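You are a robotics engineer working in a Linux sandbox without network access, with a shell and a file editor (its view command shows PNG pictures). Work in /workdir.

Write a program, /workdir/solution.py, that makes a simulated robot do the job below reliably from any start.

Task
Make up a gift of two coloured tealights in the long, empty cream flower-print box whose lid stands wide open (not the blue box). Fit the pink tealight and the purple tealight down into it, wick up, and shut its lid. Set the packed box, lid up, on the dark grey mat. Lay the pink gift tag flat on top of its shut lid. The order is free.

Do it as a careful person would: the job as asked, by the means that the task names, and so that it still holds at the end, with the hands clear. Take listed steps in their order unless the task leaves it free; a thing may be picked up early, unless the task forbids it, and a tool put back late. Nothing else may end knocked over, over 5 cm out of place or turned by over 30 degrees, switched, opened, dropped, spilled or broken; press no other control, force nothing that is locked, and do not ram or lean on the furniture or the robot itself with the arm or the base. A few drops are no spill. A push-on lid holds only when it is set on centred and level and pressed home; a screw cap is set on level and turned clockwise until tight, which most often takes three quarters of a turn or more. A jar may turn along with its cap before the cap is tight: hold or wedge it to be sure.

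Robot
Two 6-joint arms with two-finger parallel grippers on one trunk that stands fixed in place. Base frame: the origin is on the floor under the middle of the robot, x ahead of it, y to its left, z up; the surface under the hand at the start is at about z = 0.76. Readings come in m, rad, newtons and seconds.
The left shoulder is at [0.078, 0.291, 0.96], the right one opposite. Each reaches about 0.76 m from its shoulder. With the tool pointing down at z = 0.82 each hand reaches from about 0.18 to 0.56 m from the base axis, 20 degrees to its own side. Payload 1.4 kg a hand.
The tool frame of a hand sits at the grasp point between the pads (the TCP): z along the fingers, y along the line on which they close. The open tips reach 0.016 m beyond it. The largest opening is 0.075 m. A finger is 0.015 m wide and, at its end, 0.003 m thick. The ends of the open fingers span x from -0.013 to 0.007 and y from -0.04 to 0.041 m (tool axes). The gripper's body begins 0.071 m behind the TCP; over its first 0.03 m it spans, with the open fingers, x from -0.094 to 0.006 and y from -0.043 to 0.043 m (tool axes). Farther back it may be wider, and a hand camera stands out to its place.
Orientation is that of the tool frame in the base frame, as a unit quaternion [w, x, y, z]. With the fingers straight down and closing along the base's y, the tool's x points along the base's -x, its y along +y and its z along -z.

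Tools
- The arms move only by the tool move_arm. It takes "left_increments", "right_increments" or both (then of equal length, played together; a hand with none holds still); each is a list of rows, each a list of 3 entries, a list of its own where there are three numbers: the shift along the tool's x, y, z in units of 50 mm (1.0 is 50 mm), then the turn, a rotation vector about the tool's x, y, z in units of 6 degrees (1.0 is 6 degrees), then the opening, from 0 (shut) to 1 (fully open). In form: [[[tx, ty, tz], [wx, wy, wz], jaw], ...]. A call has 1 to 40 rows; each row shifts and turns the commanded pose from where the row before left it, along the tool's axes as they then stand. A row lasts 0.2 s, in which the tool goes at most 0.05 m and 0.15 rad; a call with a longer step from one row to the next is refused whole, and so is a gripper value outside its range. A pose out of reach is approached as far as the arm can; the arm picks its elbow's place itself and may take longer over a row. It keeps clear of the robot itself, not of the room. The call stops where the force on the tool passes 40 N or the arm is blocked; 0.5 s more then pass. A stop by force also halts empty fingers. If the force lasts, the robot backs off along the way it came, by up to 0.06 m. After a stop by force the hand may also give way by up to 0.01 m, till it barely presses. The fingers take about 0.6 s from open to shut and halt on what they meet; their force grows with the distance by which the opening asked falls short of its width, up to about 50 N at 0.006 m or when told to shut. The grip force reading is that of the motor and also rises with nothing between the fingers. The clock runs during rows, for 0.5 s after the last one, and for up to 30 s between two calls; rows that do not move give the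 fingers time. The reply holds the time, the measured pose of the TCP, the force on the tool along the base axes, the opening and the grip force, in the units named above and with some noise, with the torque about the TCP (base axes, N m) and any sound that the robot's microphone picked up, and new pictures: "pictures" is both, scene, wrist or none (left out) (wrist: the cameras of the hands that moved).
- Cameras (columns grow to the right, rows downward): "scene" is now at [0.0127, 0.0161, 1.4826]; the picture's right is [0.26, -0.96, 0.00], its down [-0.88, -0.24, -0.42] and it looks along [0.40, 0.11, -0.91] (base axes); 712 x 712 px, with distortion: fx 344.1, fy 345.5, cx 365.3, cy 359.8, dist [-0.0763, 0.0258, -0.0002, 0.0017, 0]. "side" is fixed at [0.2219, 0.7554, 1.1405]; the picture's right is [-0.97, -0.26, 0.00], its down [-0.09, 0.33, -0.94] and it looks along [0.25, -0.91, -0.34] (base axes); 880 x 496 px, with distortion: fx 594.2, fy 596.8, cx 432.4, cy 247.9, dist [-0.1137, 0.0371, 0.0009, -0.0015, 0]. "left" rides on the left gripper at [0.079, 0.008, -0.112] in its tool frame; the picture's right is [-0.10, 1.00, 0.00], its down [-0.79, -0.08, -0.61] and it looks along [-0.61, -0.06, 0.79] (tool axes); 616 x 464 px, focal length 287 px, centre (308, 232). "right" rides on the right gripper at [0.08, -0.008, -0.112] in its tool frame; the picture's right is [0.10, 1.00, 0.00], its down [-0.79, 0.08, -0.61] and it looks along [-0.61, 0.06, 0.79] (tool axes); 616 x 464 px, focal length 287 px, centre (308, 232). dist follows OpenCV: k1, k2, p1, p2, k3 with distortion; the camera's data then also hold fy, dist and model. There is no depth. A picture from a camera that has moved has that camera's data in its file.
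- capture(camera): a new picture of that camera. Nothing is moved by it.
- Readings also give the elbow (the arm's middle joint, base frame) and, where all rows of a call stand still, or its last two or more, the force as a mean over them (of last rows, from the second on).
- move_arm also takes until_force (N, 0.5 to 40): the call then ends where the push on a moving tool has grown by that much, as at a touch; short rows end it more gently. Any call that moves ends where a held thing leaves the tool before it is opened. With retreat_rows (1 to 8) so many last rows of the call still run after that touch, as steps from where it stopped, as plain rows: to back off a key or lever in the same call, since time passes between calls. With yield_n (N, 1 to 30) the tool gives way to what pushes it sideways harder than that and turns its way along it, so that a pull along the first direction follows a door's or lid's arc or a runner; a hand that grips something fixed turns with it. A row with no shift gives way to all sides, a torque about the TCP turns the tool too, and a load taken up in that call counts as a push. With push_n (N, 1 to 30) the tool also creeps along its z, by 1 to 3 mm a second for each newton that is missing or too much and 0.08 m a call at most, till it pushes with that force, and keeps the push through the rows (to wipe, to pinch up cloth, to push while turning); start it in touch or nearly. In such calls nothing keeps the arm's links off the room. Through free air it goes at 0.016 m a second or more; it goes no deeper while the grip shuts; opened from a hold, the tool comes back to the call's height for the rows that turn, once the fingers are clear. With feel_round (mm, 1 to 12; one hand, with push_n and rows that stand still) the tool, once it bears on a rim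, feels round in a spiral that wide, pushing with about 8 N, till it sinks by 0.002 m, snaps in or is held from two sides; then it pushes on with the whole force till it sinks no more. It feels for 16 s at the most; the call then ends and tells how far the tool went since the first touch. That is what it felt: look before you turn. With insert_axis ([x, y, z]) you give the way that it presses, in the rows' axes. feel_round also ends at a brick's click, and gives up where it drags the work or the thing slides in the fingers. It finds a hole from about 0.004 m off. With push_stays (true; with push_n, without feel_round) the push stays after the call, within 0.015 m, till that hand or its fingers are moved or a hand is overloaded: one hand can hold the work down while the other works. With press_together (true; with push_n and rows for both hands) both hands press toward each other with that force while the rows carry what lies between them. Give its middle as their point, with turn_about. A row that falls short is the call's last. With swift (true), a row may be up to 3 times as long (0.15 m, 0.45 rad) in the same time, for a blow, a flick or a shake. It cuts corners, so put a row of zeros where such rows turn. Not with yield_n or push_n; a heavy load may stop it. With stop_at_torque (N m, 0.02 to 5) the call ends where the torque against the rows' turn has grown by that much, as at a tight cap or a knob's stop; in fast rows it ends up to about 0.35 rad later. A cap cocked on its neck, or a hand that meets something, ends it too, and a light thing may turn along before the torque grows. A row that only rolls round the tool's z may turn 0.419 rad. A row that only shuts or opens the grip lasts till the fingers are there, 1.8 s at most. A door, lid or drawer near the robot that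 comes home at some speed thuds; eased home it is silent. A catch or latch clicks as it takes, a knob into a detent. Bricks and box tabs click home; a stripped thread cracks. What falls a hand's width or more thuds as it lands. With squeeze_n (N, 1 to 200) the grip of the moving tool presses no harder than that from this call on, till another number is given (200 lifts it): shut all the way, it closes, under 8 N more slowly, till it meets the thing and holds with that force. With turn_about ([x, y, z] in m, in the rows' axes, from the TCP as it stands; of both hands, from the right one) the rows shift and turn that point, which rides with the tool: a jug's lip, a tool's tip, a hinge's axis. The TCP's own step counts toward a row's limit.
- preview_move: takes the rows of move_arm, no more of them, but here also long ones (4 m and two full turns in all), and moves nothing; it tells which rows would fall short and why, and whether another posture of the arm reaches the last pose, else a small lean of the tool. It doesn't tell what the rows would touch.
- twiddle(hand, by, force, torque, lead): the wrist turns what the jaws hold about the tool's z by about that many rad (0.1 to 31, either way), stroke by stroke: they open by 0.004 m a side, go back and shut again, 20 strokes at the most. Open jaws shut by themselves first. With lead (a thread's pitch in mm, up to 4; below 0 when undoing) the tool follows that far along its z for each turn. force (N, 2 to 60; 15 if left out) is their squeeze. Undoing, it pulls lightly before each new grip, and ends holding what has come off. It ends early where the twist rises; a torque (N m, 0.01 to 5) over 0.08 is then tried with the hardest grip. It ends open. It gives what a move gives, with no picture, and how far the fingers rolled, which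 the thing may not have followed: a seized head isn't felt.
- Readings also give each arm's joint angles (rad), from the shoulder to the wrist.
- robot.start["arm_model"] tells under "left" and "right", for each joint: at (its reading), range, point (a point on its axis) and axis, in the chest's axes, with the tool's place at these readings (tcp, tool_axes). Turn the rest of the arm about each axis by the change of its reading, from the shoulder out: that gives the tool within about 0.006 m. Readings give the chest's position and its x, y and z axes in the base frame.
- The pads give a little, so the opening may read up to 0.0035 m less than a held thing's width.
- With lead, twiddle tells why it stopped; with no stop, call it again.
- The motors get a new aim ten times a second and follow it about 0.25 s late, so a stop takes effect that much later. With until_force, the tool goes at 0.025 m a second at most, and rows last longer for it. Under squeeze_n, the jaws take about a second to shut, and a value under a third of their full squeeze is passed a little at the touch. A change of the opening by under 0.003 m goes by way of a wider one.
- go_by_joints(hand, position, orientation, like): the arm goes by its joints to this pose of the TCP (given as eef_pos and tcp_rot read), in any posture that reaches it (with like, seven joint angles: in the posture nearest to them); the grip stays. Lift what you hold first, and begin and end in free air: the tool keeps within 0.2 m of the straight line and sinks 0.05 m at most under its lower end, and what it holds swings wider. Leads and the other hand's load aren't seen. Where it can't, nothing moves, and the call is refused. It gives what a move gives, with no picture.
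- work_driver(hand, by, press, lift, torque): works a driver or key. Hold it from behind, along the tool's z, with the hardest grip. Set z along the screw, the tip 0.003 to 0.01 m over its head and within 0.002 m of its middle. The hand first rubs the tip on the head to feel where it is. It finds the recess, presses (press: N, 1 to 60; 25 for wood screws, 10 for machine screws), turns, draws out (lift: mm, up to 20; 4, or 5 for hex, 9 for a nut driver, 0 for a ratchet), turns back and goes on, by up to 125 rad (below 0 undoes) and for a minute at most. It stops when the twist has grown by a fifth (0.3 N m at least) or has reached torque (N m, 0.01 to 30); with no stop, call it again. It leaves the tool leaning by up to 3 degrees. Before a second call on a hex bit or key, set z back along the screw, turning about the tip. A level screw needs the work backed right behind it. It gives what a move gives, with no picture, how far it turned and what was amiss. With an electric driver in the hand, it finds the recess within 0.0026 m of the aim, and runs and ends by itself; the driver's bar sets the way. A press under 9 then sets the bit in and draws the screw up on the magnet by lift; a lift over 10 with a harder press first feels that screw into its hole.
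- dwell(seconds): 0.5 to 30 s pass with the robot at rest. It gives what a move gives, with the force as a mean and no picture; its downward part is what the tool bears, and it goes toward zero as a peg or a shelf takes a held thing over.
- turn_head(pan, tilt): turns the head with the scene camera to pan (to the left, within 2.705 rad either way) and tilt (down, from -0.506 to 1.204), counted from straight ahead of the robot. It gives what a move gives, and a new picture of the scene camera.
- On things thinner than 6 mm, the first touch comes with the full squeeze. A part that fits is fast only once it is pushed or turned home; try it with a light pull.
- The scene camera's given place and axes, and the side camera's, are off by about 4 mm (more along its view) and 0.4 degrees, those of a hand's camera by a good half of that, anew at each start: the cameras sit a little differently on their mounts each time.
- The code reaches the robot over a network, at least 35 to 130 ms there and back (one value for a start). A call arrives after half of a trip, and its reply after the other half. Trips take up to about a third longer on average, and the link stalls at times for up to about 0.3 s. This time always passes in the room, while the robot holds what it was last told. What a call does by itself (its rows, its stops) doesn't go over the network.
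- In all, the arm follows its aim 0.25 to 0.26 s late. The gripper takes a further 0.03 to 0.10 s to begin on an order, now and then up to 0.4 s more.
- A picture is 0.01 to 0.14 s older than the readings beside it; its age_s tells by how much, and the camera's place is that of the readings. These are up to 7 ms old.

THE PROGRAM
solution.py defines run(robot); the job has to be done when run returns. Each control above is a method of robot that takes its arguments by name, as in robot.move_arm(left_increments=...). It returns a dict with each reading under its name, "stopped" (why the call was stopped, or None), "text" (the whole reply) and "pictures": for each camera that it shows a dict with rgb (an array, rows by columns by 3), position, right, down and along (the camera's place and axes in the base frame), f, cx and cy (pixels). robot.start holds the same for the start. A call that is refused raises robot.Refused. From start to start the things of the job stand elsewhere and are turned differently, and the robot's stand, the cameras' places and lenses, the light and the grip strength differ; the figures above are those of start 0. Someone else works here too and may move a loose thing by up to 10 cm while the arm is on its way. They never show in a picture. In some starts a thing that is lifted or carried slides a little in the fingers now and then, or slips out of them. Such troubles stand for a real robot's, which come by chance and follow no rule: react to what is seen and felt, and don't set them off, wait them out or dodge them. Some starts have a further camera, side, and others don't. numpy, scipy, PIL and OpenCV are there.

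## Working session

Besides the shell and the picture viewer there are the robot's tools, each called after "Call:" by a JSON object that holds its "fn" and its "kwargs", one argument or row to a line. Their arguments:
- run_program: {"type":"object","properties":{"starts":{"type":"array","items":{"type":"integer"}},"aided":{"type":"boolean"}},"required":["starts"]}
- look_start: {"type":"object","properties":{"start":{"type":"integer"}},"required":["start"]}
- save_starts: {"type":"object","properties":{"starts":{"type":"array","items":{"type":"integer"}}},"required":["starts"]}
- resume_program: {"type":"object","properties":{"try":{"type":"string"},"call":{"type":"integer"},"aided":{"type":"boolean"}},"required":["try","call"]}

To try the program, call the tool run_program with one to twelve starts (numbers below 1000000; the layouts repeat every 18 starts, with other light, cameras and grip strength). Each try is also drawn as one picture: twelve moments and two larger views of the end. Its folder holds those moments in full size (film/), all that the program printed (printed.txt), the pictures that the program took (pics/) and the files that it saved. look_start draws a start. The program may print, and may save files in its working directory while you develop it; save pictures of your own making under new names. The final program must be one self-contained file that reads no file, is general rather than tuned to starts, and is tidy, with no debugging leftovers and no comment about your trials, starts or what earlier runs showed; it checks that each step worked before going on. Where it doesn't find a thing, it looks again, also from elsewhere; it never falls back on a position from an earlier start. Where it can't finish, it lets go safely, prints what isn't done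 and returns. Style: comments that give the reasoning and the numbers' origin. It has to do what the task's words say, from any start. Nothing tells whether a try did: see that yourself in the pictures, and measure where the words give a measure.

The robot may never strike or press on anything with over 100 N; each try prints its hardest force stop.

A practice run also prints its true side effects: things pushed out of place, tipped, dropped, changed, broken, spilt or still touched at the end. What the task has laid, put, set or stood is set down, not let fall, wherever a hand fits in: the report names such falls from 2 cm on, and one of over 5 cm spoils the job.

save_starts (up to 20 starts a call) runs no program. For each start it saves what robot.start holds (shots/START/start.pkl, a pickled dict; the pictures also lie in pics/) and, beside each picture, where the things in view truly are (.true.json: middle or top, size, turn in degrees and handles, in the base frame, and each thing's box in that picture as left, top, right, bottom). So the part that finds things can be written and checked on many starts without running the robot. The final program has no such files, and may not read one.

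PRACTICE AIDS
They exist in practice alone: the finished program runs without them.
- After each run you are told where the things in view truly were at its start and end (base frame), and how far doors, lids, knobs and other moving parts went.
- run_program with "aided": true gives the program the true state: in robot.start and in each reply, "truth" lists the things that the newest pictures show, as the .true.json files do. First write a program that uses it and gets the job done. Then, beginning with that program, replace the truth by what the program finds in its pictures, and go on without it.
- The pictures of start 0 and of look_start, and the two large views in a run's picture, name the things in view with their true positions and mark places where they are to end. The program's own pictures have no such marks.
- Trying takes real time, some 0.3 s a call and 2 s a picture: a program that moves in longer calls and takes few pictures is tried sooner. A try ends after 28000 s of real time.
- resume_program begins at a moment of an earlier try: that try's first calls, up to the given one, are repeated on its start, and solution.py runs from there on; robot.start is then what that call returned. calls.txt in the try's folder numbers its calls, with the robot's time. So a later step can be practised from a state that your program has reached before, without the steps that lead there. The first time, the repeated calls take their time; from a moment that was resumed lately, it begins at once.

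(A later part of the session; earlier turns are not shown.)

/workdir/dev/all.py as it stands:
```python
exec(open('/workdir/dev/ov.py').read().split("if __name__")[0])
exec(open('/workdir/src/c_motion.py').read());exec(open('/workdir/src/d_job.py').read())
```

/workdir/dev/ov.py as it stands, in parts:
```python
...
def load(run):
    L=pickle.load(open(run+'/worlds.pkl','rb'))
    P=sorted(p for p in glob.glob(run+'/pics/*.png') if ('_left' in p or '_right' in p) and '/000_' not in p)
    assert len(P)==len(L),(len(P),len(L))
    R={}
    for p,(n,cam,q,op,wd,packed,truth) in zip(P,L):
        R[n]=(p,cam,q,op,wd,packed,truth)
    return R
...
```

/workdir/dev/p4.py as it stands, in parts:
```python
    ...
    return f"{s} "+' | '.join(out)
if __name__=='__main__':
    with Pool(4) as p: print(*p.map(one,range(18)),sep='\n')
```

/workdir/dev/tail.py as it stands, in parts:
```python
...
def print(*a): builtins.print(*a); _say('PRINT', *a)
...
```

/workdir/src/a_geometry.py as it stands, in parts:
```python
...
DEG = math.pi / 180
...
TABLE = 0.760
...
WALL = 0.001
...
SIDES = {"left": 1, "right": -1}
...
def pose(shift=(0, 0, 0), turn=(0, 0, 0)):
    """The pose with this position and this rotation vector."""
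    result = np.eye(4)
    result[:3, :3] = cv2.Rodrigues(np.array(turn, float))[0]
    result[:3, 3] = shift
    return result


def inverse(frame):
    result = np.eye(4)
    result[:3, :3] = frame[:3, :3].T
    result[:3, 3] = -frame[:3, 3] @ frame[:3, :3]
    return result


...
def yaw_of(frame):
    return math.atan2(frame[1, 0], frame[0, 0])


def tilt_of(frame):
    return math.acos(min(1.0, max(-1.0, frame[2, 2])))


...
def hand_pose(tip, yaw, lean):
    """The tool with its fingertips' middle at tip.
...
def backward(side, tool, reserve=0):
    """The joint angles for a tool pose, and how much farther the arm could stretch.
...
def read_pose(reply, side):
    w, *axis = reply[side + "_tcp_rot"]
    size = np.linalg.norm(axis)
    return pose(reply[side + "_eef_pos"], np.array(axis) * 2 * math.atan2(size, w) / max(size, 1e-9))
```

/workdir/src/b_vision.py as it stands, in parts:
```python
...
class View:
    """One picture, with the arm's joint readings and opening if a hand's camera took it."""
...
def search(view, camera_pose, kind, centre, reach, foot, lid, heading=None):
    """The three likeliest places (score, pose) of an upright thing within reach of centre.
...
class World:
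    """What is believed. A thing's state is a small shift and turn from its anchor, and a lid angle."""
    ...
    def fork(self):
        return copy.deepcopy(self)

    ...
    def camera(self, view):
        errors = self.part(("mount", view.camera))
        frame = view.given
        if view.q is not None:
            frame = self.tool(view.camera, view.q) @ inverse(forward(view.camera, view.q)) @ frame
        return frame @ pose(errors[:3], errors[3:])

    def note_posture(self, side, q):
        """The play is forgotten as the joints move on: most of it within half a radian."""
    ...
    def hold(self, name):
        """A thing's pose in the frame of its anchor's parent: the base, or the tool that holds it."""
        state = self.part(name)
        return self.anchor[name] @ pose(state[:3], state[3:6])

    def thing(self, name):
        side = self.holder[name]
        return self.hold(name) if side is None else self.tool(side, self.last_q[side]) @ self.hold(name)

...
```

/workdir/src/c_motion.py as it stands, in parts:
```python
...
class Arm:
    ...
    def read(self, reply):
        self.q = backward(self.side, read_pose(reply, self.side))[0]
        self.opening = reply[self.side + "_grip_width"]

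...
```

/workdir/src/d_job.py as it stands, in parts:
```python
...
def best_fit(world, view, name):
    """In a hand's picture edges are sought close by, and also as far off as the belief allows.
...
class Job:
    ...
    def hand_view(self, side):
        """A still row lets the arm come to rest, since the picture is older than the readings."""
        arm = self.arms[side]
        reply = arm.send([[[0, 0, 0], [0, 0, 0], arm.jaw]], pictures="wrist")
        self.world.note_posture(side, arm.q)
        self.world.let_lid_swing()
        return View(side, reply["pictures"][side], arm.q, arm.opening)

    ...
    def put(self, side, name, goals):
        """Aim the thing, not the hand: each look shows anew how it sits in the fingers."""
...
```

```bash
cd /workdir && cat src/b_vision.py
```

```text
# ---------------------------------------------------------------------------------------------
# What the things look like. A thing's frame is at the middle of its foot.
# ---------------------------------------------------------------------------------------------

def lid_frame(angle):
    """In the box's frame. The lid lies along its own y; its flaps hang along -z."""
    return pose(HINGE, X * angle)


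def outline(kind, eye, lid):
    """The straight edges of a thing as (from, to, on_lid).

    eye is the camera in the thing's frame. All but the box's edges run anticlockwise as seen
    from above, so that the thing lies to their left.
    """
    if kind in LIGHTS:
        angles = np.linspace(0, 2 * math.pi, 33)
        # Corners a little outside the circle put each chord's middle on it.
        radius = WAX_RADIUS / math.cos(math.pi / 32)
        ring = [(radius * math.cos(a), radius * math.sin(a), LIGHT_HEIGHT) for a in angles]
        return [(a, b, False) for a, b in zip(ring, ring[1:])]
    rim = BOX[0] - WALL, BOX[1] - WALL, BOX[2]      # along the middle of the card
    length, width, height = {"mat": MAT, "tag": TAG, "box": rim if lid else SHUT_BOX}[kind]
    corners = np.array([(1, -1, 0), (1, 1, 0), (-1, 1, 0), (-1, -1, 0)]) * (length / 2, width / 2, 0)
    edges = []
    for a, b in zip(corners, np.roll(corners, -1, axis=0)):
        along = (b - a) / np.linalg.norm(b - a)
        side_seen = (eye - a) @ np.cross(along, Z) > 0
        # A wall's foot counts where it shows 0.01 rad, or three pixels, apart from the rim.
        foot_seen = (eye - a) @ np.cross(along, Z) * height > 0.01 * (eye @ eye)
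        if kind == "mat":                       # dark all over, so only its silhouette shows
            rise = 0.0004 if side_seen else height - 0.0004     # its edges are a little rounded
            edges.append((a + Z * rise, b + Z * rise, False))
        elif kind == "tag":                     # two of its corners are clipped by 12 mm
            edges.append((a + along * 0.013 + Z * height, b - along * 0.013 + Z * height, False))
        else:
            fold = lid > 0 and along[0] > 0.5
            if not (fold and side_seen):        # from behind, the fold is too faint
                rise = Z * (HINGE[2] if fold else height)
                edges.append((a + rise, b + rise, False))
            if foot_seen:
                out = np.cross(along, Z) * (BOX[1] - width) / 2
                edges.append((a + out, b + out, False))
    if kind == "box" and lid:
        end = length / 2
        edges += [((-end, LID_WIDTH, 0), (end, LID_WIDTH, 0), True),
                  ((end, 0, 0), (end, LID_WIDTH, 0), True), ((-end, 0, 0), (-end, LID_WIDTH, 0), True)]
        if apply(inverse(lid_frame(lid)), eye)[2] > -FLAP:      # else the flap is cream on cream
            edges.append(((0.008 - end, LID_WIDTH - WALL, -FLAP), (end - 0.008, LID_WIDTH - WALL, -FLAP), True))
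    return edges


def sample_edges(edges, spacing):
    """Points along edges, the edges' directions there, and which points ride on the lid."""
    points, directions, on_lid = [], [], []
    for a, b, moves in edges:
        a, b = np.array(a, float), np.array(b, float)
        length = np.linalg.norm(b - a)
        count = max(1, round(length / spacing))
        points += [a + (b - a) * (i + 0.5) / count for i in range(count)]
        directions += [(b - a) / length] * count
        on_lid += [moves] * count
    return np.array(points), np.array(directions), np.array(on_lid)


def with_lid(points, on_lid, angle):
    return np.where(on_lid[:, None], apply(lid_frame(angle), points), points)


def thing_points(kind, lid):
    """Points round a thing's foot and along its upper edges."""
    points, _, on_lid = sample_edges(outline(kind, Z, lid), 0.01)
    return np.vstack([with_lid(points, on_lid, lid), points[~on_lid] * (1, 1, 0)])


def blocks(kind, lid):
    """A thing as solid blocks (frame, half sizes), for telling what hides what."""
    if kind in LIGHTS:      # three narrow blocks, turned against each other, stand for the disc
        half = (LIGHT_RADIUS, LIGHT_RADIUS / 2, LIGHT_HEIGHT / 2)
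        return [(pose(Z * half[2], Z * a * DEG), half) for a in (0, 60, 120)]
    if kind != "box":       # the tag counts as 5 mm thick, so that it hides what it lies on
        half = np.array(MAT if kind == "mat" else (*TAG[:2], 0.005)) / 2
        return [(pose(Z * half[2]), half)]
    a, b, c, thin = (BOX[0] - WALL) / 2, (BOX[1] - WALL) / 2, BOX[2] / 2, 1e-4
    result = [(pose(), (a, b, thin)),
              (lid_frame(lid) @ pose(Y * LID_WIDTH / 2), (a, LID_WIDTH / 2, thin)),
              (lid_frame(lid) @ pose((0, LID_WIDTH - WALL, -FLAP / 2)), (a, thin, FLAP / 2))]
    for sign in (1, -1):
        result += [(pose((0, sign * b, c)), (a, thin, c)), (pose((sign * a, 0, c)), (thin, b, c)),
                   (lid_frame(lid) @ pose((sign * (a - WALL), 0.021, -FLAP / 2)), (thin, 0.016, FLAP / 2))]
    return result


def behind(frame, half, eye, points):
    """Which points a block hides from the eye. A point on the block's near face is not hidden."""
    eye, points = apply(inverse(frame), eye), apply(inverse(frame), points)
    rays = points - eye + 1e-12
    crossings = np.stack([(-np.array(half) - eye) / rays, (np.array(half) - eye) / rays])
    enter, leave = crossings.min(axis=0).max(axis=1), crossings.max(axis=0).min(axis=1)
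    return (enter < leave) & (enter > 0) & ((1 - enter) * np.linalg.norm(rays, axis=1) > 0.003)


def finger_outline(opening):
    """The silhouette of both fingertips in the tool's frame, as the hand's camera shows it."""
    edges = []
    for sign in (1, -1):
        corners = [(x, sign * (opening / 2 + y), z) for x, y, z in FINGER_CORNERS][::sign]
        edges += [(a, b, False) for a, b in zip(corners, corners[1:])]
    return edges


def ramp(value, zero, one):
    return np.clip((value - zero) / (one - zero), 0, 1)


class View:
    """One picture, with the arm's joint readings and opening if a hand's camera took it."""

    def __init__(self, camera, picture, q=None, opening=None):
        self.camera, self.q, self.opening = camera, q, opening
        self.given = np.eye(4)
        self.given[:3] = np.column_stack([picture[k] for k in ("right", "down", "along", "position")])
        self.focal = np.array([picture["f"], picture.get("fy", picture["f"])])
        self.centre = np.array([picture["cx"], picture["cy"]]) - 0.5    # to pixel middles
        self.lens = picture.get("dist", np.zeros(5))
        self.rgb = cv2.GaussianBlur(np.asarray(picture["rgb"], np.float32), (0, 0), 0.7)
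        self.clear = np.ones(self.rgb.shape[:2], np.float32)
        if q is not None:
            self.hide_gripper()
        self.weigh_colours()

    def hide_gripper(self):
        """The fingers and the body, traced in the hand's picture with a margin of some pixels."""
        half = self.opening / FULL_OPENING
        for sign in (1, -1):
            finger = [(76 * half - 18, 174), (76 * half + 22, 174), (160 * half + 110, 300),
                      (160 * half + 110, 464), (60 * half - 22, 464)]
            cv2.fillPoly(self.clear, [np.int32([(308 + sign * u, v) for u, v in finger])], 0)
        self.clear[310:, 80:540] = 0

    def weigh_colours(self):
        """Log brightness, redness and blueness against the white desk.

        That takes out each camera's exposure and cast. The desk is what is bright, and of that
        the less blue part, since the grid pad is lavender.
        """
        logs = np.log(self.rgb + 6)
        planes = np.dstack([logs.mean(axis=2), logs[..., 0] - logs[..., 1], logs[..., 2] - logs[..., 1]])
        x, y = np.meshgrid(np.arange(0.15, 0.75, 0.008), np.arange(-0.55, 0.55, 0.008))
        pixels = self.project(self.given, np.column_stack([x.ravel(), y.ravel(), x.ravel() * 0 + TABLE]))
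        desk = self.pick(planes, pixels)[self.pick(self.clear, pixels) > 0.99]
        if len(desk) < 50:
            desk = planes[::4, ::4].reshape(-1, 3)
        desk = desk[desk[:, 0] >= np.percentile(desk[:, 0], 55)]
        white = np.median(desk[:, 0]), np.median(desk[:, 1]), np.percentile(desk[:, 2], 35)
        self.bright, self.red, self.blue = np.moveaxis(planes - np.float32(white), 2, 0)
        # The desk's red at the top of its range leaves no room for anything redder.
        self.burnt = white[0] + (2 * white[1] - white[2]) / 3 > math.log(250 + 6)

    def project(self, camera_pose, points):
        local = apply(inverse(camera_pose), points)
        flat = local[..., :2] / np.maximum(local[..., 2:], 1e-3)
        x, y = flat[..., 0], flat[..., 1]
        k1, k2, p1, p2, k3 = self.lens
        r2 = np.minimum(x * x + y * y, 4)       # the lens model holds only within the picture
        scale = 1 + r2 * (k1 + r2 * (k2 + r2 * k3)) + 2 * (p1 * y + p2 * x)
        return np.stack([x * scale + p2 * r2, y * scale + p1 * r2], axis=-1) * self.focal + self.centre

    @staticmethod
    def pick(image, pixels):
        """The image's values at these pixels; 0 outside it."""
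        grid = np.float32(np.clip(pixels, -9, 9999))
        values = cv2.remap(image, grid.reshape(-1, grid.shape[-2], 2), None, cv2.INTER_LINEAR)
        return values.reshape(grid.shape[:-1] + image.shape[2:])

    def likeness(self, kind):
        """From 0 to 1, how well each pixel has the thing's colour.

        Measured (bright, red, blue): mat (-0.8, -0.06, 0.05), pink wax (0, 0.14, 0.08), tag
        (0, 0.19, 0.08), purple wax (-0.15, 0.03, 0.16), the box's flap (-0.16, 0.03, -0.04).
        Not wanted: grid pad (0, -0.02, 0.05), peach paper (-0.1, 0.09, -0.07), and the pink ink
        pad, which is far redder. Shade darkens the wax and deepens its colour.
        """
        bright, red, blue = self.bright, self.red, self.blue
        if kind == "mat":
            like = (ramp(bright, -0.4, -0.55) * ramp(bright, -1.6, -1.3) * ramp(blue - red, 0, 0.04)
                    * ramp(red, -0.25, -0.17))
        elif kind == "purple":
            like = ramp(blue, 0.07, 0.11) * ramp(red, -0.04, -0.01) * ramp(blue - red, 0.02, 0.06)
        elif kind == "box":
            like = (ramp(red - blue, 0.02, 0.06) * ramp(red - blue, 0.25, 0.18) * ramp(red, -0.03, 0)
                    * ramp(bright, -0.65, -0.45))
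        else:
            like = (ramp(red, 0.05, 0.09) * ramp(red, 0.45, 0.35) * ramp(blue, -0.03, 0.01)
                    * ramp(red - blue, -0.03, 0.01))
            # Overexposed, pink is white with a little green missing.
            like = np.maximum(like, ramp(self.rgb[..., 0], 244, 251) * ramp(np.minimum(red, blue), 0.015, 0.03)
                              * ramp(red, 0.45, 0.35))
        return np.float32(like * (1 if kind == "mat" else ramp(bright, -1.3, -1.0)) * self.clear)

    def flowers(self, pixels, step):
        """From 0 to 1, how well a grid of pixels step apart shows small spots on bright card."""
        window = (2 * round(0.007 / step) + 1,) * 2         # a flower is up to 12 mm across
        paleness = self.pick(self.bright - np.hypot(self.red, self.blue), pixels)
        ground = cv2.morphologyEx(paleness, cv2.MORPH_CLOSE, np.ones(window))
        spots = cv2.blur(np.minimum(ground - paleness, 0.2), window)
        return np.float32(ramp(spots, 0.025, 0.05) * ramp(ground, -0.25, -0.15) * self.pick(self.clear, pixels))

    def room(self, camera_pose, points):
        """How far each point lies from whatever is not plain white desk: an edge, a colour, the pad."""
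        step, corner = 0.003, np.array([0, -0.6])
        cells = corner + np.dstack(np.meshgrid(np.arange(250), np.arange(400))) * step
        pixels = self.project(camera_pose, np.dstack([cells, np.full(cells.shape[:2], TABLE)]))
        bright, red, blue, clear = (cv2.blur(self.pick(plane, pixels), (2, 2))
                                    for plane in (self.bright, self.red, self.blue, self.clear))
        plain = (bright > -0.4) & (np.hypot(*np.gradient(bright)) < 0.03) & (np.hypot(red, blue) < 0.045)
        room = cv2.distanceTransform(np.uint8(plain & (clear > 0.99)), cv2.DIST_L2, 5) * step
        return self.pick(room, (points[..., :2] - corner) / step)

    def find_edges(self, kind, pixels, normals, reach, shares=None, rank=0):
        """How far along each normal the best edge lies, within reach pixels; NaN if there is none.

        The normals point into the thing, which is darker, redder or bluer than what is round it.
        The box is seen against all sorts of things, so there any change of colour counts.
        From afar, the whole outline first slides to where it meets most edges, each point counting
        by its share; rank 1 takes the second best slide, and so on.
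        """
        steps = np.arange(-reach - 1, reach + 1.01, 0.25)
        lines = pixels[:, None] + steps[None, :, None] * normals[:, None]
        # Each picture is scaled so that a slope of 1 a pixel is well over its grain.
        if kind == "box":
            image = np.dstack([self.bright / 0.05, self.red / 0.04, self.blue / 0.04])
        elif kind in ("mat", "fingers"):
            image = self.rgb.mean(axis=2) / -10
        else:
            image = (self.blue if kind == "purple" else self.red) / 0.012
        sideways = normals[:, None, ::-1] * (1, -1)
        profile = np.mean([self.pick(image, lines + sideways * k) for k in (-1.5, 0, 1.5)], axis=0)
        slope = profile[:, 4:] - profile[:, :-4]
        if kind == "box":
            slope = np.linalg.norm(slope, axis=2)
        peak = (slope[:, 1:-1] >= slope[:, :-2]) & (slope[:, 1:-1] > slope[:, 2:])
        steps, slope, rows = steps[3:-3], slope[:, 1:-1] * peak, np.arange(len(pixels))
        expected, width = np.zeros(len(pixels)), reach + 1
        if reach > 6:
            slides = np.mgrid[-reach:reach, -reach:reach].reshape(2, -1).T
            slides = slides[np.hypot(*slides.T) < reach - 1]
            meets = np.clip(slope, 0, 2) * (self.pick(self.clear, lines[:, 3:-3]) if kind == "mat" else 1)
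            meets = cv2.dilate(meets, np.ones((1, 11 + 2 * (reach // 8))))  # so far off, it is also warped
            score = meets[rows, np.int32((slides @ normals.T - steps[0]) * 4)] @ shares
            score *= 1 - 0.2 * (slides ** 2).sum(axis=1) / reach ** 2
            for _ in range(rank + 1):
                slide = slides[score.argmax()]
                score[np.abs((slides - slide) @ normals.T) @ shares < 4] = 0
            expected, width = normals @ slide, 4
        slope = slope * (np.abs(steps - expected[:, None]) < width)
        best = (slope * (1 - 0.5 * ((steps - expected[:, None]) / width) ** 2)).argmax(axis=1)
        return np.where(slope[rows, best] > 1, steps[best], np.nan)


def search(view, camera_pose, kind, centre, reach, foot, lid, heading=None):
    """The three likeliest places (score, pose) of an upright thing within reach of centre.

    If a heading is given, the thing is turned by 45 degrees from it at most.

    The picture is laid out flat at the heights of the thing's template points; the template is
< truncated lines 267-334 >
...inner - shoulder(side)[:2], axis=2) for side in SIDES], axis=0) > REACH] = -1
    found = []
    for _ in range(3):
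        i, j = np.unravel_index(best.argmax(), best.shape)
        found.append((float(best[i, j]), pose((*cells[i + pad, j + pad], foot), Z * best_heading[i, j])))
        cv2.circle(best, (int(j), int(i)), round(0.008 / step if kind == "box" else 0.02 / step), -1, -1)
    return found


# ---------------------------------------------------------------------------------------------
# The filter: the arms' errors, the cameras' mounts and the things' poses in one state
# ---------------------------------------------------------------------------------------------

# Spreads before anything is seen. Arm: six joint offsets (the tool is "2 to 6 degrees" off), the
# shoulder's shift and tilt, the sag of three joints under the arm's weight, and a last shift and
# turn for the play in the gears, which holds only near one posture.
ARM_SPREAD = [0.03] * 6 + [0.006] * 3 + [0.015] * 2 + [0.012] * 3 + [0.0012] * 3 + [0.005] * 3
PLAY = slice(14, 20)
HAND_MOUNT_SPREAD = [0.002, 0.002, 0.003] + [0.003] * 3
MOUNT_SPREAD = {"scene": [0.004, 0.004, 0.006] + [0.007] * 3,
                "left": HAND_MOUNT_SPREAD, "right": HAND_MOUNT_SPREAD}

Fit = namedtuple("Fit", "world support seen surprise")


class World:
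    """What is believed. A thing's state is a small shift and turn from its anchor, and a lid angle."""

    def __init__(self, lid=LID_OPEN):
        parts = {("arm", side): ARM_SPREAD for side in SIDES}
        parts.update({("mount", camera): spread for camera, spread in MOUNT_SPREAD.items()})
        parts.update({name: [0] * 7 for name in THINGS})
        parts["swell"] = [1]        # of a whole outline in one picture, in standard deviations
        self.index, start = {}, 0
        for key, spread in parts.items():
            self.index[key] = np.arange(start, start + len(spread))
            start += len(spread)
        self.state = np.zeros(start)
        self.state[self.index["box"][6]] = lid      # it is exactly 0 once the lid has caught
        self.cov = np.diag(np.concatenate(list(parts.values())) ** 2)
        self.anchor = {}        # in the base frame; for a held thing in its holder's tool frame
        self.holder = {}
        self.last_q = {}

    def fork(self):
        return copy.deepcopy(self)

    def part(self, key):
        return self.state[self.index[key]]

    def reset(self, key, values, spread):
        index = self.index[key]
        self.state[index] = values
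        self.cov[index], self.cov[:, index] = 0, 0
        self.cov[index, index] = spread ** 2

    # ----- arms and cameras

    def joint_errors(self, side, q):
        """Offsets, and sag in proportion to each joint's lever (0.3 m counts as one)."""
        errors = self.part(("arm", side))
        hand = 0.17 * math.sin(q[1] + q[2] + q[3])
        forearm = hand + FOREARM * math.sin(q[1] + q[2] - FOREARM_BEND)
        levers = np.array([forearm + UPPER_ARM * math.sin(q[1]) - 0.35, forearm - 0.2, hand]) / 0.3
        return errors[:6] + np.concatenate([[0], errors[11:14] * levers, [0, 0]])

    def shoulder_error(self, side):
        errors = self.part(("arm", side))
        return pose(shoulder(side) + errors[6:9], (*errors[9:11], 0)) @ pose(-shoulder(side))

    def play(self, side):
        errors = self.part(("arm", side))[PLAY]
        return pose(errors[:3], errors[3:])

    def tool(self, side, q):
        """Where the tool truly is at these readings."""
        return self.shoulder_error(side) @ forward(side, q + self.joint_errors(side, q)) @ self.play(side)

    def readings(self, side, tool, reserve=0.004):
        """The readings at which the tool truly has this pose, and the reach to spare.

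        A reserve of 4 mm keeps the elbow bent by 14 degrees, well over its error. Straighter than
        that, the robot may lean the hand to get there.
        """
        q, spare = backward(side, inverse(self.shoulder_error(side)) @ tool @ inverse(self.play(side)), reserve)
        return q - self.joint_errors(side, q - self.joint_errors(side, q)), spare

    def camera(self, view):
        errors = self.part(("mount", view.camera))
        frame = view.given
        if view.q is not None:
            frame = self.tool(view.camera, view.q) @ inverse(forward(view.camera, view.q)) @ frame
        return frame @ pose(errors[:3], errors[3:])

    def note_posture(self, side, q):
        """The play is forgotten as the joints move on: most of it within half a radian."""
        keep = math.exp(-np.linalg.norm(q - self.last_q.get(side, q)) / 0.4)
        index = self.index["arm", side][PLAY]
        self.state[index] *= keep
        self.cov[index] *= keep
        self.cov[:, index] *= keep
        self.cov[index, index] += (1 - keep ** 2) * np.array(ARM_SPREAD[PLAY]) ** 2
        self.last_q[side] = q

    def set_lid(self, angle):
        index = self.index["box"][6]
        self.state[index], self.cov[index], self.cov[:, index] = angle, 0, 0
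        self.cov[index, index] = 0.1 ** 2 * (angle != 0)

    def let_lid_swing(self):
        """An open lid sways by some degrees at the lightest touch."""
        index = self.index["box"][6]
        self.cov[index, index] += 0.04 ** 2 * (self.lid != 0)

    # ----- things

    def put(self, name, frame, spread, lid=None, holder=None):
        """Believe a thing to be at frame, give or take spread (shift, turn and lid, in its axes)."""
        lid = self.lid if lid is None else lid
        free = [1] * 5 + [name not in LIGHTS, name == "box" and lid != 0]
        self.reset(name, [0] * 6 + [lid], np.array(spread) * free)
        self.anchor[name] = frame
        self.holder[name] = holder

    def forget(self, name):
        self.anchor.pop(name, None)
        self.holder.pop(name, None)

    @property
    def lid(self):
        return self.part("box")[6]

    def hold(self, name):
        """A thing's pose in the frame of its anchor's parent: the base, or the tool that holds it."""
        state = self.part(name)
        return self.anchor[name] @ pose(state[:3], state[3:6])

    def thing(self, name):
        side = self.holder[name]
        return self.hold(name) if side is None else self.tool(side, self.last_q[side]) @ self.hold(name)

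    def gap(self, points, skip=None):
        """The least distance from these points to a thing that lies on the desk.

        An open lid gives way at a touch, so it counts as standing at its stop.
        """
        least, lid = 1.0, LID_STOP if self.lid > 100 * DEG else self.lid
        for name in self.anchor:
            if name != skip and self.holder[name] is None:
                local = apply(inverse(self.thing(name)), points)
                if np.linalg.norm(local, axis=1).min() < 0.15:      # no thing is so large
                    for frame, half in blocks(name, lid):
                        outside = np.maximum(np.abs(apply(inverse(frame), local)) - half, 0)
                        least = min(least, np.linalg.norm(outside, axis=1).min())
        return least

    def resting(self, name, place):
        """How a thing comes to lie at a place: on the lowest plane that clears what is under it.

        The grid pad is not mapped, so the desk counts as half way up to it.
        """
        level = pose((*place[:2, 3], TABLE), Z * yaw_of(place))
        if name == "mat":
            return level
        size = {"box": BOX, "tag": TAG}.get(name, [1.8 * LIGHT_RADIUS] * 3)     # a square of the disc's area
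        foot = np.mgrid[-0.5:0.5:25j, -0.5:0.5:25j, :1].reshape(3, -1).T * size
        heights = np.full(len(foot), PAD / 2)
        for other, size in [("mat", MAT)] + [("box", SHUT_BOX)] * (name == "tag" and not self.lid):
            if other in self.anchor:        # an overlap of 3 mm may be no more than an error
                frame = self.thing(other)
                over = np.abs(apply(inverse(frame) @ level, foot)[:, :2]) < np.array(size[:2]) / 2 - 0.003
                heights[over.all(axis=1)] = frame[2, 3] + size[2] - TABLE
        slopes = np.mgrid[-20:21, -20:21].reshape(2, -1).T * 0.04
        middles = (heights - slopes @ foot[:, :2].T).max(axis=1)
        best = (middles + 0.002 * np.hypot(*slopes.T)).argmin()     # of equals, the most level
        return level @ pose(Z * middles[best], np.cross((*np.arctan(slopes[best]), 0), Z))

    def supposing(self, name, place):
        """A copy of the belief in which a thing lies roughly at this place."""
        world, frame = self.fork(), self.resting(name, place)
        slant = tilt_of(frame)      # what leans on an edge may well have slid down it
        height, tilt = (0.0005, 0.004) if name == "mat" else (0.003 + 0.01 * slant, 0.03 + 0.4 * slant)
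        world.put(name, frame, (0.02, 0.02, height, tilt, tilt, 0.2, 0.1))
        return world

    def is_guessed(self, name):
        """No picture has shown the thing since it was supposed somewhere."""
        return self.cov.diagonal()[self.index[name][:2]].min() > 0.015 ** 2

    def hidden(self, view, points, name):
        """Which of these points of one thing lie outside the picture or behind something."""
        camera = self.camera(view)
        result = view.pick(view.clear, view.project(camera, points)) < 0.99
        if name in LIGHTS and self.holder[name] == view.camera:
            result[:] = False       # it lies between the pads, as does the camera
        result |= behind(pose(Z * (CHEST_PLATE[2] - 0.03)), (*CHEST_PLATE[:2], 0.035), camera[:3, 3], points)
        for other in self.anchor:
            if other != name or name == "box":
                for frame, half in blocks(other, self.lid):
                    grown = np.array(half) + (0 if other == name else (0.002, 0.002, 0))
                    result |= behind(self.thing(other) @ frame, grown, camera[:3, 3], points)
        return result

    def fit(self, view, name, reaches, rank=0):
        """Pull a copy of the belief onto a thing's edges (an iterated Kalman update).

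        reaches are the ever shorter distances, in pixels, within which edges are sought. The
        result tells the share of the expected edge points that were found, how many those were,
        and how far the belief had to bend (squared, in standard deviations).
        """
        world = self.fork()
        active = [self.index["swell"], self.index["mount", view.camera]]
        if name != "fingers":
            active.append(self.index[name])
            if view.q is not None and self.holder[name] is None:
                active.append(self.index["arm", view.camera])
        active = np.concatenate(active)
        active = active[self.cov[active, active] > 0]

        def frame():
            return world.tool(view.camera, view.q) if name == "fingers" else world.thing(name)

        def pixels(points, on_lid):
            local = with_lid(points + outward * world.part("swell"), on_lid, world.lid)
            return view.project(world.camera(view), apply(frame(), local))

        eye = apply(inverse(frame()), world.camera(view)[:3, 3])
        if name == "fingers":
            points, directions, on_lid = sample_edges(finger_outline(view.opening), 0.0015)
        else:
            points, directions, on_lid = sample_edges(outline(name, eye, world.lid), 0.004)
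            seen = ~world.hidden(view, apply(frame(), with_lid(points, on_lid, world.lid)), name)
            points, directions, on_lid = points[seen], directions[seen], on_lid[seen]
        # Blur moves a coloured outline in or out by half a pixel; a tealight's rim, which may or
        # may not mirror the wax, by 0.4 mm more.
        pixel = np.linalg.norm(eye) / view.focal[0]
        swell = 0 if name in ("box", "fingers") else pixel / 2 + 0.0004 * (name in LIGHTS)
        outward = np.cross(directions, Z) * swell
        if len(points) < 10:
            return Fit(self, 0.0, len(points), 0.0)
        # Neighbouring points share their errors: all of them together count as some eight
        # measurements of 0.35 pixels each.
        variance = 0.35 ** 2 * len(points) / 8
        prior = self.cov[np.ix_(active, active)]
        # Only its short ends tell where the open box lies along itself, so they count for two fifths.
        ends = (np.abs(directions[:, 0]) < 0.5) & (name == "box" and world.lid != 0)
        shares = np.where(ends, np.clip(2 / 3 * (~ends).sum() / max(ends.sum(), 1), 1, 6), 1)
        shares /= shares.sum()
        for reach in reaches:
            here = pixels(points, on_lid)
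            tangents = pixels(points + directions * 1e-4, on_lid) - here
            normals = tangents[:, ::-1] * (1, -1) / np.linalg.norm(tangents, axis=1)[:, None]
            gaps = view.find_edges(name, here, normals, reach, shares, rank if reach == reaches[0] else 0)
            found = np.isfinite(gaps)
            targets = here + normals * np.nan_to_num(gaps)[:, None]
            slopes = np.zeros((len(points), len(active)))
            for column, k in enumerate(active):
                world.state[k] += 1e-4
                slopes[:, column] = ((pixels(points, on_lid) - here) * normals).sum(axis=1) / 1e-4
                world.state[k] -= 1e-4
            aims = np.nan_to_num(gaps) + slopes @ (world.state - self.state)[active]
            misses = np.nan_to_num(gaps)
            for scale in (reach, reach / 2, reach / 3):     # stray edges lose their weight
                weights = found / variance / (1 + (misses / max(scale, 0.8)) ** 2) ** 2
                information = slopes.T @ (slopes * weights[:, None])
                system = np.eye(len(active)) + information @ prior
                pull = np.linalg.solve(system, slopes.T @ (weights * aims))
                misses = aims - slopes @ prior @ pull
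            world.state = self.state + self.cov[:, active] @ pull
            world.state[self.index["box"][6]] = min(world.lid, LID_STOP)
        world.cov = self.cov - self.cov[:, active] @ np.linalg.solve(system, information) @ self.cov[active]
        world.cov = (world.cov + world.cov.T) / 2
        misses = ((targets - pixels(points, on_lid)) * normals).sum(axis=1)
        met = found & (np.abs(misses) < max(1.3, 0.0013 / pixel))     # the card has two edges 1 mm apart
        world.reset("swell", 0, 1)
        return Fit(world, met @ shares, len(points), pull @ prior @ pull)

    def blur(self, view, name):
        """By how many pixels a thing's middle may be off in this view (one standard deviation)."""
        active = np.flatnonzero(self.cov.diagonal() > 0)

        def middle():
            return view.project(self.camera(view), self.thing(name)[:3, 3])

        here, slopes = middle(), np.zeros((2, len(self.state)))
        for k in active:
            self.state[k] += 1e-4
            slopes[:, k] = (middle() - here) / 1e-4
            self.state[k] -= 1e-4
        return math.sqrt(np.trace(slopes @ self.cov @ slopes.T))
```

```bash
cd /workdir && python3 - <<'E'
import glob,re
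tot=0;bad=[]
for f in sorted(glob.glob('runs/*/out.txt')):
    n=int(f[5:8])
    if n<25: continue
    L=open(f).read().split('\n')
    cur=None;last=None
    for l in L:
        m=re.match(r'== put (\w+) (pink|purple)',l)
        if m: last=m.group(2)
        if l.startswith('== take'): last=None
        if l.startswith('PRINT'): last=None
        if l.startswith('   packed') and last:
            tot+=1
            if f"'{last}'" not in l: bad.append((f[5:-8],last))
            last=None
print(tot,bad)
E
cat dev/x_slip.py
```

```text
238 [('030_start7', 'pink')]

# my own faults, to try the recovery: the jaws let go at a chance row while a tealight is carried
_F = {'left': {'pink': 2, 'purple': 2}, 'rng': None, 'armed': None, 'job': None}
_put0, _follow0 = Job.put, Arm.follow
def _put1(s, side, name, goals):
    if _F['rng'] is None: _F['rng'] = np.random.default_rng(int(s.world.thing('mat')[0, 3] * 1e6))
    _F['job'] = s
    if _F['left'].get(name):
        _F['left'][name] -= 1; _F['armed'] = name
    try: return _put0(s, side, name, goals)
    finally: _F['armed'] = None
def _follow1(a, path, pressing=False):
    name = _F['armed']
    if not name: return _follow0(a, path, pressing)
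    _F['armed'] = None
    k = max(1, int(len(path) * _F['rng'].uniform(0.1, 1)))
    _follow0(a, path[:k], pressing)
    w = _F['job'].world; T = w.tool(a.side, a.q) @ w.hold(name)
    print('FAULT', name, k, len(path), 'tilt', round(tilt_of(T) / DEG), 'height', round((T[2, 3] - TABLE) * 1000), 'box', round(distance(T, w.thing('box')) * 1000))
    a.grip(a.opening + 0.02); a.grip(0); a.lost = True
    raise Slip('let go on purpose')
Job.put, Arm.follow = _put1, _follow1
_wrap(Job, 'levelled', None, lambda s, r, b, side, tool: _say('   LEVEL', round(tilt_of(r @ s.world.hold(s.held(side))) / DEG), round(strain(s.world, side, r), 2), round(strain(s.world, side, tool), 2)))
```

```bash
cd /workdir && cat dev/ov7.py; ls dev; sed -n 262,340p src/b_vision.py; grep -n "put left purple\|put right purple\|put left pink\|put right pink" -A14 runs/064_start1025/out.txt | cut -c1-200 | head -70
```

```text
# ov7.py run:call ... : old reference (blue) and new fit (green met / red not) on the picture
exec(open('/workdir/dev/all.py').read())
REF={(b[1][5:],b[2]):b for b in pickle.load(open('dev/ref.pkl','rb'))}
ims=[];S=int(os.environ.get('S',520))
for a in sys.argv[1:]:
    run,n=a.split(':');n=int(n);view,w,rgb=get(load('runs/'+run),n)
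    f=best_fit(w,view,'box');ws=[f.world]
    if (run,n) in REF: ref=World();ref.__dict__.update(REF[run,n][4]);ws.append(ref)
    for k,w in enumerate(ws):
        eye=apply(inverse(w.thing('box')),w.camera(view)[:3,3])
        p,d,l=sample_edges(outline('box',eye,w.lid),0.004)
        px=lambda p:view.project(w.camera(view),apply(w.thing('box'),with_lid(p,l,w.lid)))
        h=w.hidden(view,apply(w.thing('box'),with_lid(p,l,w.lid)),'box')
        here=px(p);t=px(p+d*1e-4)-here;nn=t[:,::-1]*(1,-1)/np.linalg.norm(t,axis=1)[:,None]
        if k==0:
            lo,hi=here[~h].min(0),here[~h].max(0);c=(lo+hi)/2;z=S/((hi-lo).max()*1.25)
            M=np.float32([[z,0,S/2-z*c[0]],[0,z,S/2-z*c[1]]])
            im=cv2.warpAffine(np.ascontiguousarray(rgb[...,::-1]),M,(S,S),flags=cv2.INTER_CUBIC);im=np.uint8(255*(im/255.)**0.8)
        g=view.find_edges('box',here,nn,2.5)
        for (u,v),hh,gg in zip(here@M[:,:2].T+M[:,2],h,g):
            if not hh: cv2.circle(im,(int(round(u)),int(round(v))),1,(255,0,0) if k else (0,255,0) if abs(gg)<2 else (0,0,255),-1)
    cv2.putText(im,f"{a} {f.support:.2f} s{f.surprise:.0f}",(3,14),0,0.5,(0,255,255),1);ims.append(im)
cols=int(os.environ.get('COLS',3))
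while len(ims)%cols: ims.append(ims[0]*0)
cv2.imwrite('v/m.png',np.vstack([np.hstack(ims[i:i+cols]) for i in range(0,len(ims),cols)]))
all.py
b1.pkl
b1.py
b1s.py
b2.py
bad_src.pkl
bad_src_old.pkl
bench.pkl
cal.py
ch.py
chk.sh
col.py
crop.py
e1.py
e10.py
e11.py
e12.py
e13.py
e14.py
e15.py
e16.py
e2.py
e3.py
e4.py
e5.py
e6.py
e7.py
e8.py
e9.py
ed.py
f1.py
f2.py
f3.py
final_v1.py
final_v2.py
final_v3.py
fitkin.py
g1.py
g2.py
g3.py
g4.py
geo.py
kin0.py
layouts.py
lib0.py
lib1.py
lib2.py
lib3.py
lost.py
mkbench.py
mkcal.py
mkref.py
mkres.py
mont.py
off.py
ov.py
ov2.py
ov3.py
ov4.py
ov5.py
ov6.py
ov7.py
p1.py
p2.py
p3.py
p4.py
pl.py
pv.py
r1.py
r2.py
r3.py
r4.py
ref.pkl
s1.py
s2.py
s3.py
seq.py
slides.py
t.py
t1.py
t2.py
t3.py
t308.py
t4.py
t5.py
t6.py
t_mat.py
tail.py
truepose.py
x_back.py
x_drag.py
x_drop.py
x_miss.py
x_slip.py
x_tag.py
x_views.py
    """The three likeliest places (score, pose) of an upright thing within reach of centre.

    If a heading is given, the thing is turned by 45 degrees from it at most.

    The picture is laid out flat at the heights of the thing's template points; the template is
    then tried at every cell and heading. Coloured things are that colour inside and not round
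    about. The box is its long edges, and a flap of plain cream card, which no other box has.
    """
    step, margin = (0.0025 if reach > 0.2 else 0.0015), 0.11
    pad = round(margin / step)
    size = 2 * round(reach / step) + 1
    ticks = (np.arange(size + 2 * pad) - pad - size // 2) * step
    cells = np.dstack(np.meshgrid(centre[0] + ticks, centre[1] + ticks, indexing="ij"))
    like, layers = view.likeness(kind), {}

    def layer(height):
        if height not in layers:
            pixels = view.project(camera_pose, np.dstack([cells, np.full(cells.shape[:2], foot + height)]))
            grey = cv2.GaussianBlur(view.pick(view.bright, pixels), (0, 0), 0.6)
            seen = cv2.erode(view.pick(view.clear, pixels), np.ones((5, 5)))
            colour = view.flowers(pixels, step) if kind == "box" and not lid else view.pick(like, pixels)
            if kind in LIGHTS:      # the tag's end, cut off by a finger or the frame, must not pass for a disc
                colour = np.maximum(colour, 0.5 * (1 - view.pick(view.clear, pixels)))
            layers[height] = colour, [g * seen for g in np.gradient(grey)]
        return layers[height]

    template = []       # point, what counts there (0: colour, 1: edge along x, 2: along y), weight
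    if kind == "box" and lid:
        end, side, tip = BOX[0] / 2, BOX[1] / 2, apply(lid_frame(lid), Y * LID_WIDTH)
        flap = apply(lid_frame(lid), (0, LID_WIDTH, -FLAP))
        for x in np.linspace(-0.072, 0.072, 10):
            template += [(point + X * x, 1, 0.015) for point in (Y * side + Z * BOX[2], tip, flap)]
            template += [(X * x + HINGE, 1, 0.005), (X * x + (tip + flap) / 2, 0, 0.02)]
        for x in (-end, end):
            template += [((x, y, BOX[2]), 2, 0.03) for y in (-0.01, 0.002, 0.014)]
            template += [(X * x + (tip + flap) / 2, 2, 0.06), (X * x * 1.15 + (tip + flap) / 2, 0, -0.06)]
            template += [(point + X * x * 1.15, 1, -0.03) for point in (Y * side + Z * BOX[2], tip)]
        headings = np.arange(0, 360, 3) * DEG
    elif kind in LIGHTS:
        for a in np.arange(12) * 30 * DEG:
            template += [((r * math.cos(a), r * math.sin(a), LIGHT_HEIGHT), 0, weight / 12)
                         for r, weight in ((0.007, 0.4), (0.0135, 0.6), (0.025, -1.3))]
        headings = [0.0]
    else:
        length, width, height = {"mat": MAT, "tag": TAG, "box": SHUT_BOX}[kind]
        for grow, weight in ((-0.016, 0.35), (-0.005, 0.65), (0.006, -1.0)):
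            corners = np.array([(1, -1), (1, 1), (-1, 1), (-1, -1)]) * (length / 2 + grow, width / 2 + grow)
            corners = np.column_stack([corners, [height] * 4])
            ring = sample_edges([(a, b, False) for a, b in zip(corners, np.roll(corners, -1, axis=0))], 0.02)[0]
            template += [(point, 0, weight / len(ring)) for point in ring]
        headings = np.arange(0, 180, 4) * DEG
    if heading is not None and kind in ("mat", "box"):
        headings = heading + np.arange(-45, 46, 3) * DEG

    best, best_heading = np.full((size, size), -1, np.float32), np.zeros((size, size))
    for heading in headings:
        cos, sin, maps = math.cos(heading), math.sin(heading), {}
        score = np.zeros((size, size), np.float32)
        for (x, y, z), what, weight in template:
            key = round(z, 3), what
            if key not in maps:
                colour, (gx, gy) = layer(key[0])
                if what:    # a clean edge changes by 0.08 a cell or more across and not along
                    across, along = np.abs(gy * cos - gx * sin), np.abs(gx * cos + gy * sin)
                    colour = np.clip((across - along if what == 1 else along - across) / 0.08, 0, 1)
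                maps[key] = colour
            i, j = pad + round((x * cos - y * sin) / step), pad + round((x * sin + y * cos) / step)
            score += weight * maps[key][i:i + size, j:j + size]
        best_heading[score > best] = heading
        best = np.maximum(best, score)
    inner = cells[pad:-pad, pad:-pad]
    best[inner[..., 0] < CHEST_PLATE[0]] = -1       # the plate is as dark as the mat
    best[np.min([np.linalg.norm(inner - shoulder(side)[:2], axis=2) for side in SIDES], axis=0) > REACH] = -1
    found = []
    for _ in range(3):
        i, j = np.unravel_index(best.argmax(), best.shape)
        found.append((float(best[i, j]), pose((*cells[i + pad, j + pad], foot), Z * best_heading[i, j])))
        cv2.circle(best, (int(j), int(i)), round(0.008 / step if kind == "box" else 0.02 / step), -1, -1)
    return found
102:== put right pink call 51
103-   53 line r to [343.5 -53.5 835.4] err [ 0.4 -3.3 -0.5] rot [-0.2 -0.  -0.1] f [-0.8, 0.1, -0.9] w 0.035
104-   54 line r to [336.4 -60.5 833.4] err [0.6 0.2 1. ] rot [ 0.1  0.  -0.2] f [2.4, 3.1, -0.7] w 0.035
105-      fit 55 right pink 1.00/32 s4 d [0.3 0.5 0.5] at [347.3 -56.9 816. ] tilt 27.8 truth-est [  0.7  -2.1 -10. ] tilt 28
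106-      fit 55 right mat 0.70/47 s2 d [ 0.1 -0.1 -0.1] at [323.9 -84.  760. ] tilt 0.0 yaw 166.1 truth-est [ 3.1 -1.   0. ] tilt 0
107-      fit 55 right box 0.94/125 s8 d [ 0.3 -0.1 -0.3] at [324.6 -80.9 768.6] tilt 0.2 yaw 44.4 lid 114 truth-est [ 4.4 -2.1  0.4] tilt 0
108-   56 line r to [337.1 -62.1 821.6] err [ 0.2 -0.7 -0.3] rot [-0.1 -0.2  0.1] f [-0.7, 1.0, 1.7] w 0.035
109-      fit 57 right pink 1.00/32 s0 d [ 0.4  0.2 -0.4] at [347.3 -58.5 802.3] tilt 27.9 truth-est [  2.7  -4.5 -11.3] tilt 28
110-      fit 57 right mat 0.74/50 s4 d [-0.4 -0.   0.1] at [323.4 -83.6 760.1] tilt 0.0 yaw 166.0 truth-est [ 3.6 -1.4 -0.1] tilt 0
111-      fit 57 right box 0.95/116 s1 d [ 0.  0. -0.] at [324.7 -80.9 768.6] tilt 0.3 yaw 44.2 lid 115 truth-est [ 4.3 -2.1  0.4] tilt 0
112-   58 line r to [336.8 -62.2 799.9] err [ 0.4 -0.8 -0.1] rot [-0.2 -0.   0. ] f [0.8, 0.5, 2.3] w 0.035
113-== release ['right'] call 58 t=184
114-   59 grip (0.0465,) -> 0.0471 moved [-0.1 -0.1  0. ] f [-0.4, -0.6, 2.3]
115-   60 line r to [311.8 -68.8 842.6] err [ 3. -0.  1.] rot [ 0.1 -0.6  0.2] f [2.7, 1.2, -1.9] w 0.0471
116-== inspect ['pink'] call 60 t=187
--
144:== put left purple call 73
145-   74 line l to [ 294.9 -103.2  836.2] err [0.3 2.3 1. ] rot [ 0.2 -0.1 -0.1] f [2.7, -4.8, -1.0] w 0.0348
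146-   75 line l to [302.4 -95.9 833.9] err [ 0.6 -1.7  1.9] rot [-0.1 -0.6  0.2] f [1.9, -3.8, -1.0] w 0.0348
147-      fit 76 left purple 1.00/32 s2 d [-0.3  1.   0.9] at [ 299.  -106.7  816.6] tilt 28.0 truth-est [  7.    1.7 -10.6] tilt 27
148-      fit 76 left mat 0.78/40 s2 d [-0.1  0.   0.3] at [323.2 -83.2 760.3] tilt 0.1 yaw 166.6 truth-est [ 3.8 -1.8 -0.3] tilt 0
149-      fit 76 left box 0.93/130 s2 d [-0.1 -0.   0.2] at [324.9 -81.4 768.7] tilt 0.1 yaw 44.5 lid 123 truth-est [ 4.1 -1.6  0.3] tilt 0
150-   77 line l to [302.4 -96.8 822.1] err [ 1.  -0.1  3.1] rot [-0.3 -0.3 -0.1] f [-0.1, -1.7, 3.3] w 0.0348
151-      fit 78 left purple 1.00/32 s1 d [-0.1  0.7  0.4] at [ 299.2 -105.3  806.4] tilt 28.0 truth-est [ 7.8  0.3 -9.4] tilt 27
152-      fit 78 left mat 0.77/43 s4 d [-0.4  0.2  0.2] at [322.8 -83.1 760.2] tilt 0.1 yaw 166.5 truth-est [ 4.2 -1.9 -0.2] tilt 0
153-      fit 78 left box 0.93/121 s1 d [-0. -0. -0.] at [324.9 -81.4 768.6] tilt 0.1 yaw 44.5 lid 123 truth-est [ 4.1 -1.6  0.4] tilt 0
154-   79 line l to [302.5 -97.7 821.7] err [-0.8 -0.3  1.4] rot [-0.2  0.  -0.1] f [-1.4, 0.7, 1.0] w 0.0348
155-   80 line l to [302.5 -97.7 821.7] err [-0.4  0.8 -1. ] rot [ 0.   0.3 -0. ] f [-2.0, 2.2, 0.4] w 0.0348
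156-   81 line l to [302.5 -97.7 799.7] err [-0.6  0.7 -1.4] rot [0.6 0.3 0.2] f [1.2, -0.4, 1.0] w 0.0348
157-== release ['left'] call 81 t=233
158-   82 grip (0.0465,) -> 0.0467 moved [-0.8 -0.9  1.2] f [0.8, -0.2, 2.0]
```

```bash
cd /workdir && cat dev/all.py && cat > dev/d1025.py <<'E'
exec(open('/workdir/dev/all.py').read())
import json
np.set_printoptions(precision=1,suppress=True,linewidth=200)
P='runs/063_start1025/pics/'
def pic(n):
    j=json.load(open(P+n+'.json')); j['rgb']=cv2.imread(P+n+'.png')[...,::-1]; return j
st=pickle.load(open(glob.glob('shots/*/start.pkl')[0],'rb'))
MOUNT={}
for s in SIDES:
    v=View(s,st['pictures'][s]); MOUNT[s]=inverse(read_pose(st,s))@v.given
def hv(n,op):
    s=n[4:]; j=pic(n); g=View('scene',j).given
    u,_,vt=np.linalg.svd(g[:3,:3]); g[:3,:3]=u@vt
    q=backward(s,g@inverse(MOUNT[s]))[0]
    return View(s,j,q,op)
def boxworld(view,c):
    w=World(); w.note_posture(view.camera,view.q); best=None
    for sc,pl in search(view,w.camera(view),'box',c,0.13,TABLE+0.009,w.lid):
        for lid in (110,122,134):
            x=w.fork(); x.put('box',pl,(0.02,0.02,0.001,0.004,0.004,0.2,0.1),lid=lid*DEG)
            f=best_fit(x,view,'box')
            if best is None or f.support>best.support: best=f
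    return best
if __name__=='__main__':
  for n,op in (('105_left',.035),('107_left',.035),('114_left',.075),('118_right',.075),('149_right',.075),('172_right',.075)):
    v=hv(n,op); f=boxworld(v,(0.325,-0.085)); w=f.world; B=w.thing('box')
    print(n,'box',round(f.support,2),B[:3,3]*1000,round(yaw_of(B)/DEG,1),round(w.lid/DEG))
    if op<.05:
        for lean in (15,25,35,45):
            x=w.fork(); x.put('purple',inverse(hand_pose((0.004*math.tan(lean*DEG),0,0.007),0,lean*DEG)),(0.003,0.001,0.003,0.02,0.1,0.02,0),holder=v.camera)
            g=best_fit(x,v,'purple'); L=inverse(B)@g.world.thing('purple')
            print('   ',lean,round(g.support,2),round(g.surprise),'foot',L[:3,3]*1000,'axis',L[:3,2]*100, 'hold',g.world.hold('purple')[:3,3]*1000,g.world.hold('purple')[:3,2]*100)
    else:
        sc,pl=search(v,w.camera(v),'purple',B[:2,3],0.09,B[2,3]+WALL,0)[0]
        for tilt in (0,20,40):
            x=w.fork(); x0=(inverse(B)@pl)[0,3]
            p=pl if tilt==0 else B@pose((x0,0,0.001+0.018*math.sin(tilt*DEG)+0.0075*math.cos(tilt*DEG)),-X*tilt*DEG)@pose(-Z*0.0075)
            x.put('purple',p,(0.005,0.003,0.004,0.1,0.1,0,0))
            g=best_fit(x,v,'purple'); L=inverse(B)@g.world.thing('purple')
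            print('   ',tilt,round(sc,2),round(g.support,2),g.seen,round(g.surprise),'foot',L[:3,3]*1000,'axis',L[:3,2]*100,round(tilt_of(L)/DEG))
E
python3 dev/d1025.py
```

```text
exec(open('/workdir/dev/ov.py').read().split("if __name__")[0])
exec(open('/workdir/src/c_motion.py').read());exec(open('/workdir/src/d_job.py').read())
105_left box 0.44 [ 333.6 -118.7  769. ] -166.1 134
    15 1.0 6 foot [46.9 10.4 64.5] axis [-36.4 -34.1  86.7] hold [ 0.3  0.3 20.3] [-43.9  -0.1 -89.9]
    25 0.97 3 foot [47.3  9.  64.9] axis [-36.6 -32.9  87.1] hold [ 1.4  0.3 19.2] [-45.   -0.5 -89.3]
    35 0.97 6 foot [47.7  7.4 65.3] axis [-37.  -32.6  87. ] hold [ 2.6  0.3 17.8] [-45.4  -0.2 -89.1]
    45 0.56 3 foot [50.3  5.5 62.4] axis [-46.4 -13.9  87.5] hold [ 5.9  0.2 18.1] [-62.7   0.8 -77.9]
107_left box 0.46 [356.6 -99.1 768.9] 161.5 108
    15 1.0 7 foot [44.3 58.5 68.8] axis [ -8.  -47.3  87.8] hold [ 0.3  0.2 19.8] [-45.    0.6 -89.3]
    25 1.0 4 foot [45.5 57.6 69.1] axis [ -8.2 -47.3  87.7] hold [ 1.4  0.2 18.8] [-45.2   0.7 -89.2]
    35 1.0 6 foot [46.7 56.5 69.4] axis [ -8.7 -47.   87.8] hold [ 2.6  0.3 17.4] [-45.7   0.7 -88.9]
    45 0.56 5 foot [48.8 57.9 64. ] axis [-30.2 -32.7  89.5] hold [ 5.8  0.2 19.9] [-66.9   1.  -74.3]
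114_left box 0.48 [ 309.8 -107.4  769. ] 47.8 123
    0 0.61 0.84 25 10 foot [-47.5  -5.6   2.7] axis [20.6 21.  95.6] 17
    20 0.61 0.96 26 7 foot [-47.1  -2.5   8.4] axis [-5.3 56.9 82.1] 35
    40 0.61 1.0 24 0 foot [-46.9  -4.7  12.5] axis [-5.7 63.3 77.2] 39
118_right box 0.86 [317.6 -78.8 769. ] 53.1 130
    0 0.96 0.92 26 7 foot [-44.3  -3.7   4. ] axis [12.7 16.5 97.8] 12
    20 0.96 1.0 26 2 foot [-44.3  -2.4   8.2] axis [ 7.8 41.7 90.6] 25
    40 0.96 1.0 26 1 foot [-43.9  -4.7  12.8] axis [-2.5 59.1 80.6] 36
149_right box 0.82 [316.7 -80.5 769.1] -119.1 132
    0 0.96 0.86 28 10 foot [39.6  2.7  4.8] axis [ -1.3 -24.9  96.8] 14
    20 0.96 0.84 32 26 foot [39.4 -2.5  9.4] axis [ -0.6 -13.6  99.1] 8
    40 0.96 0.62 32 21 foot [39.7 -5.3 10.5] axis [-3.1 26.5 96.4] 15
172_right box 0.83 [314.4 -83.5 769.1] -119.2 132
    0 0.97 1.0 29 11 foot [39.1  0.8  5.1] axis [ -7.3 -24.9  96.6] 15
    20 0.97 0.91 32 23 foot [39.1 -2.4 10. ] axis [ -2.8 -10.2  99.4] 6
    40 0.97 0.62 32 18 foot [39.4 -5.1 11.4] axis [-6.8 29.1 95.4] 17
```

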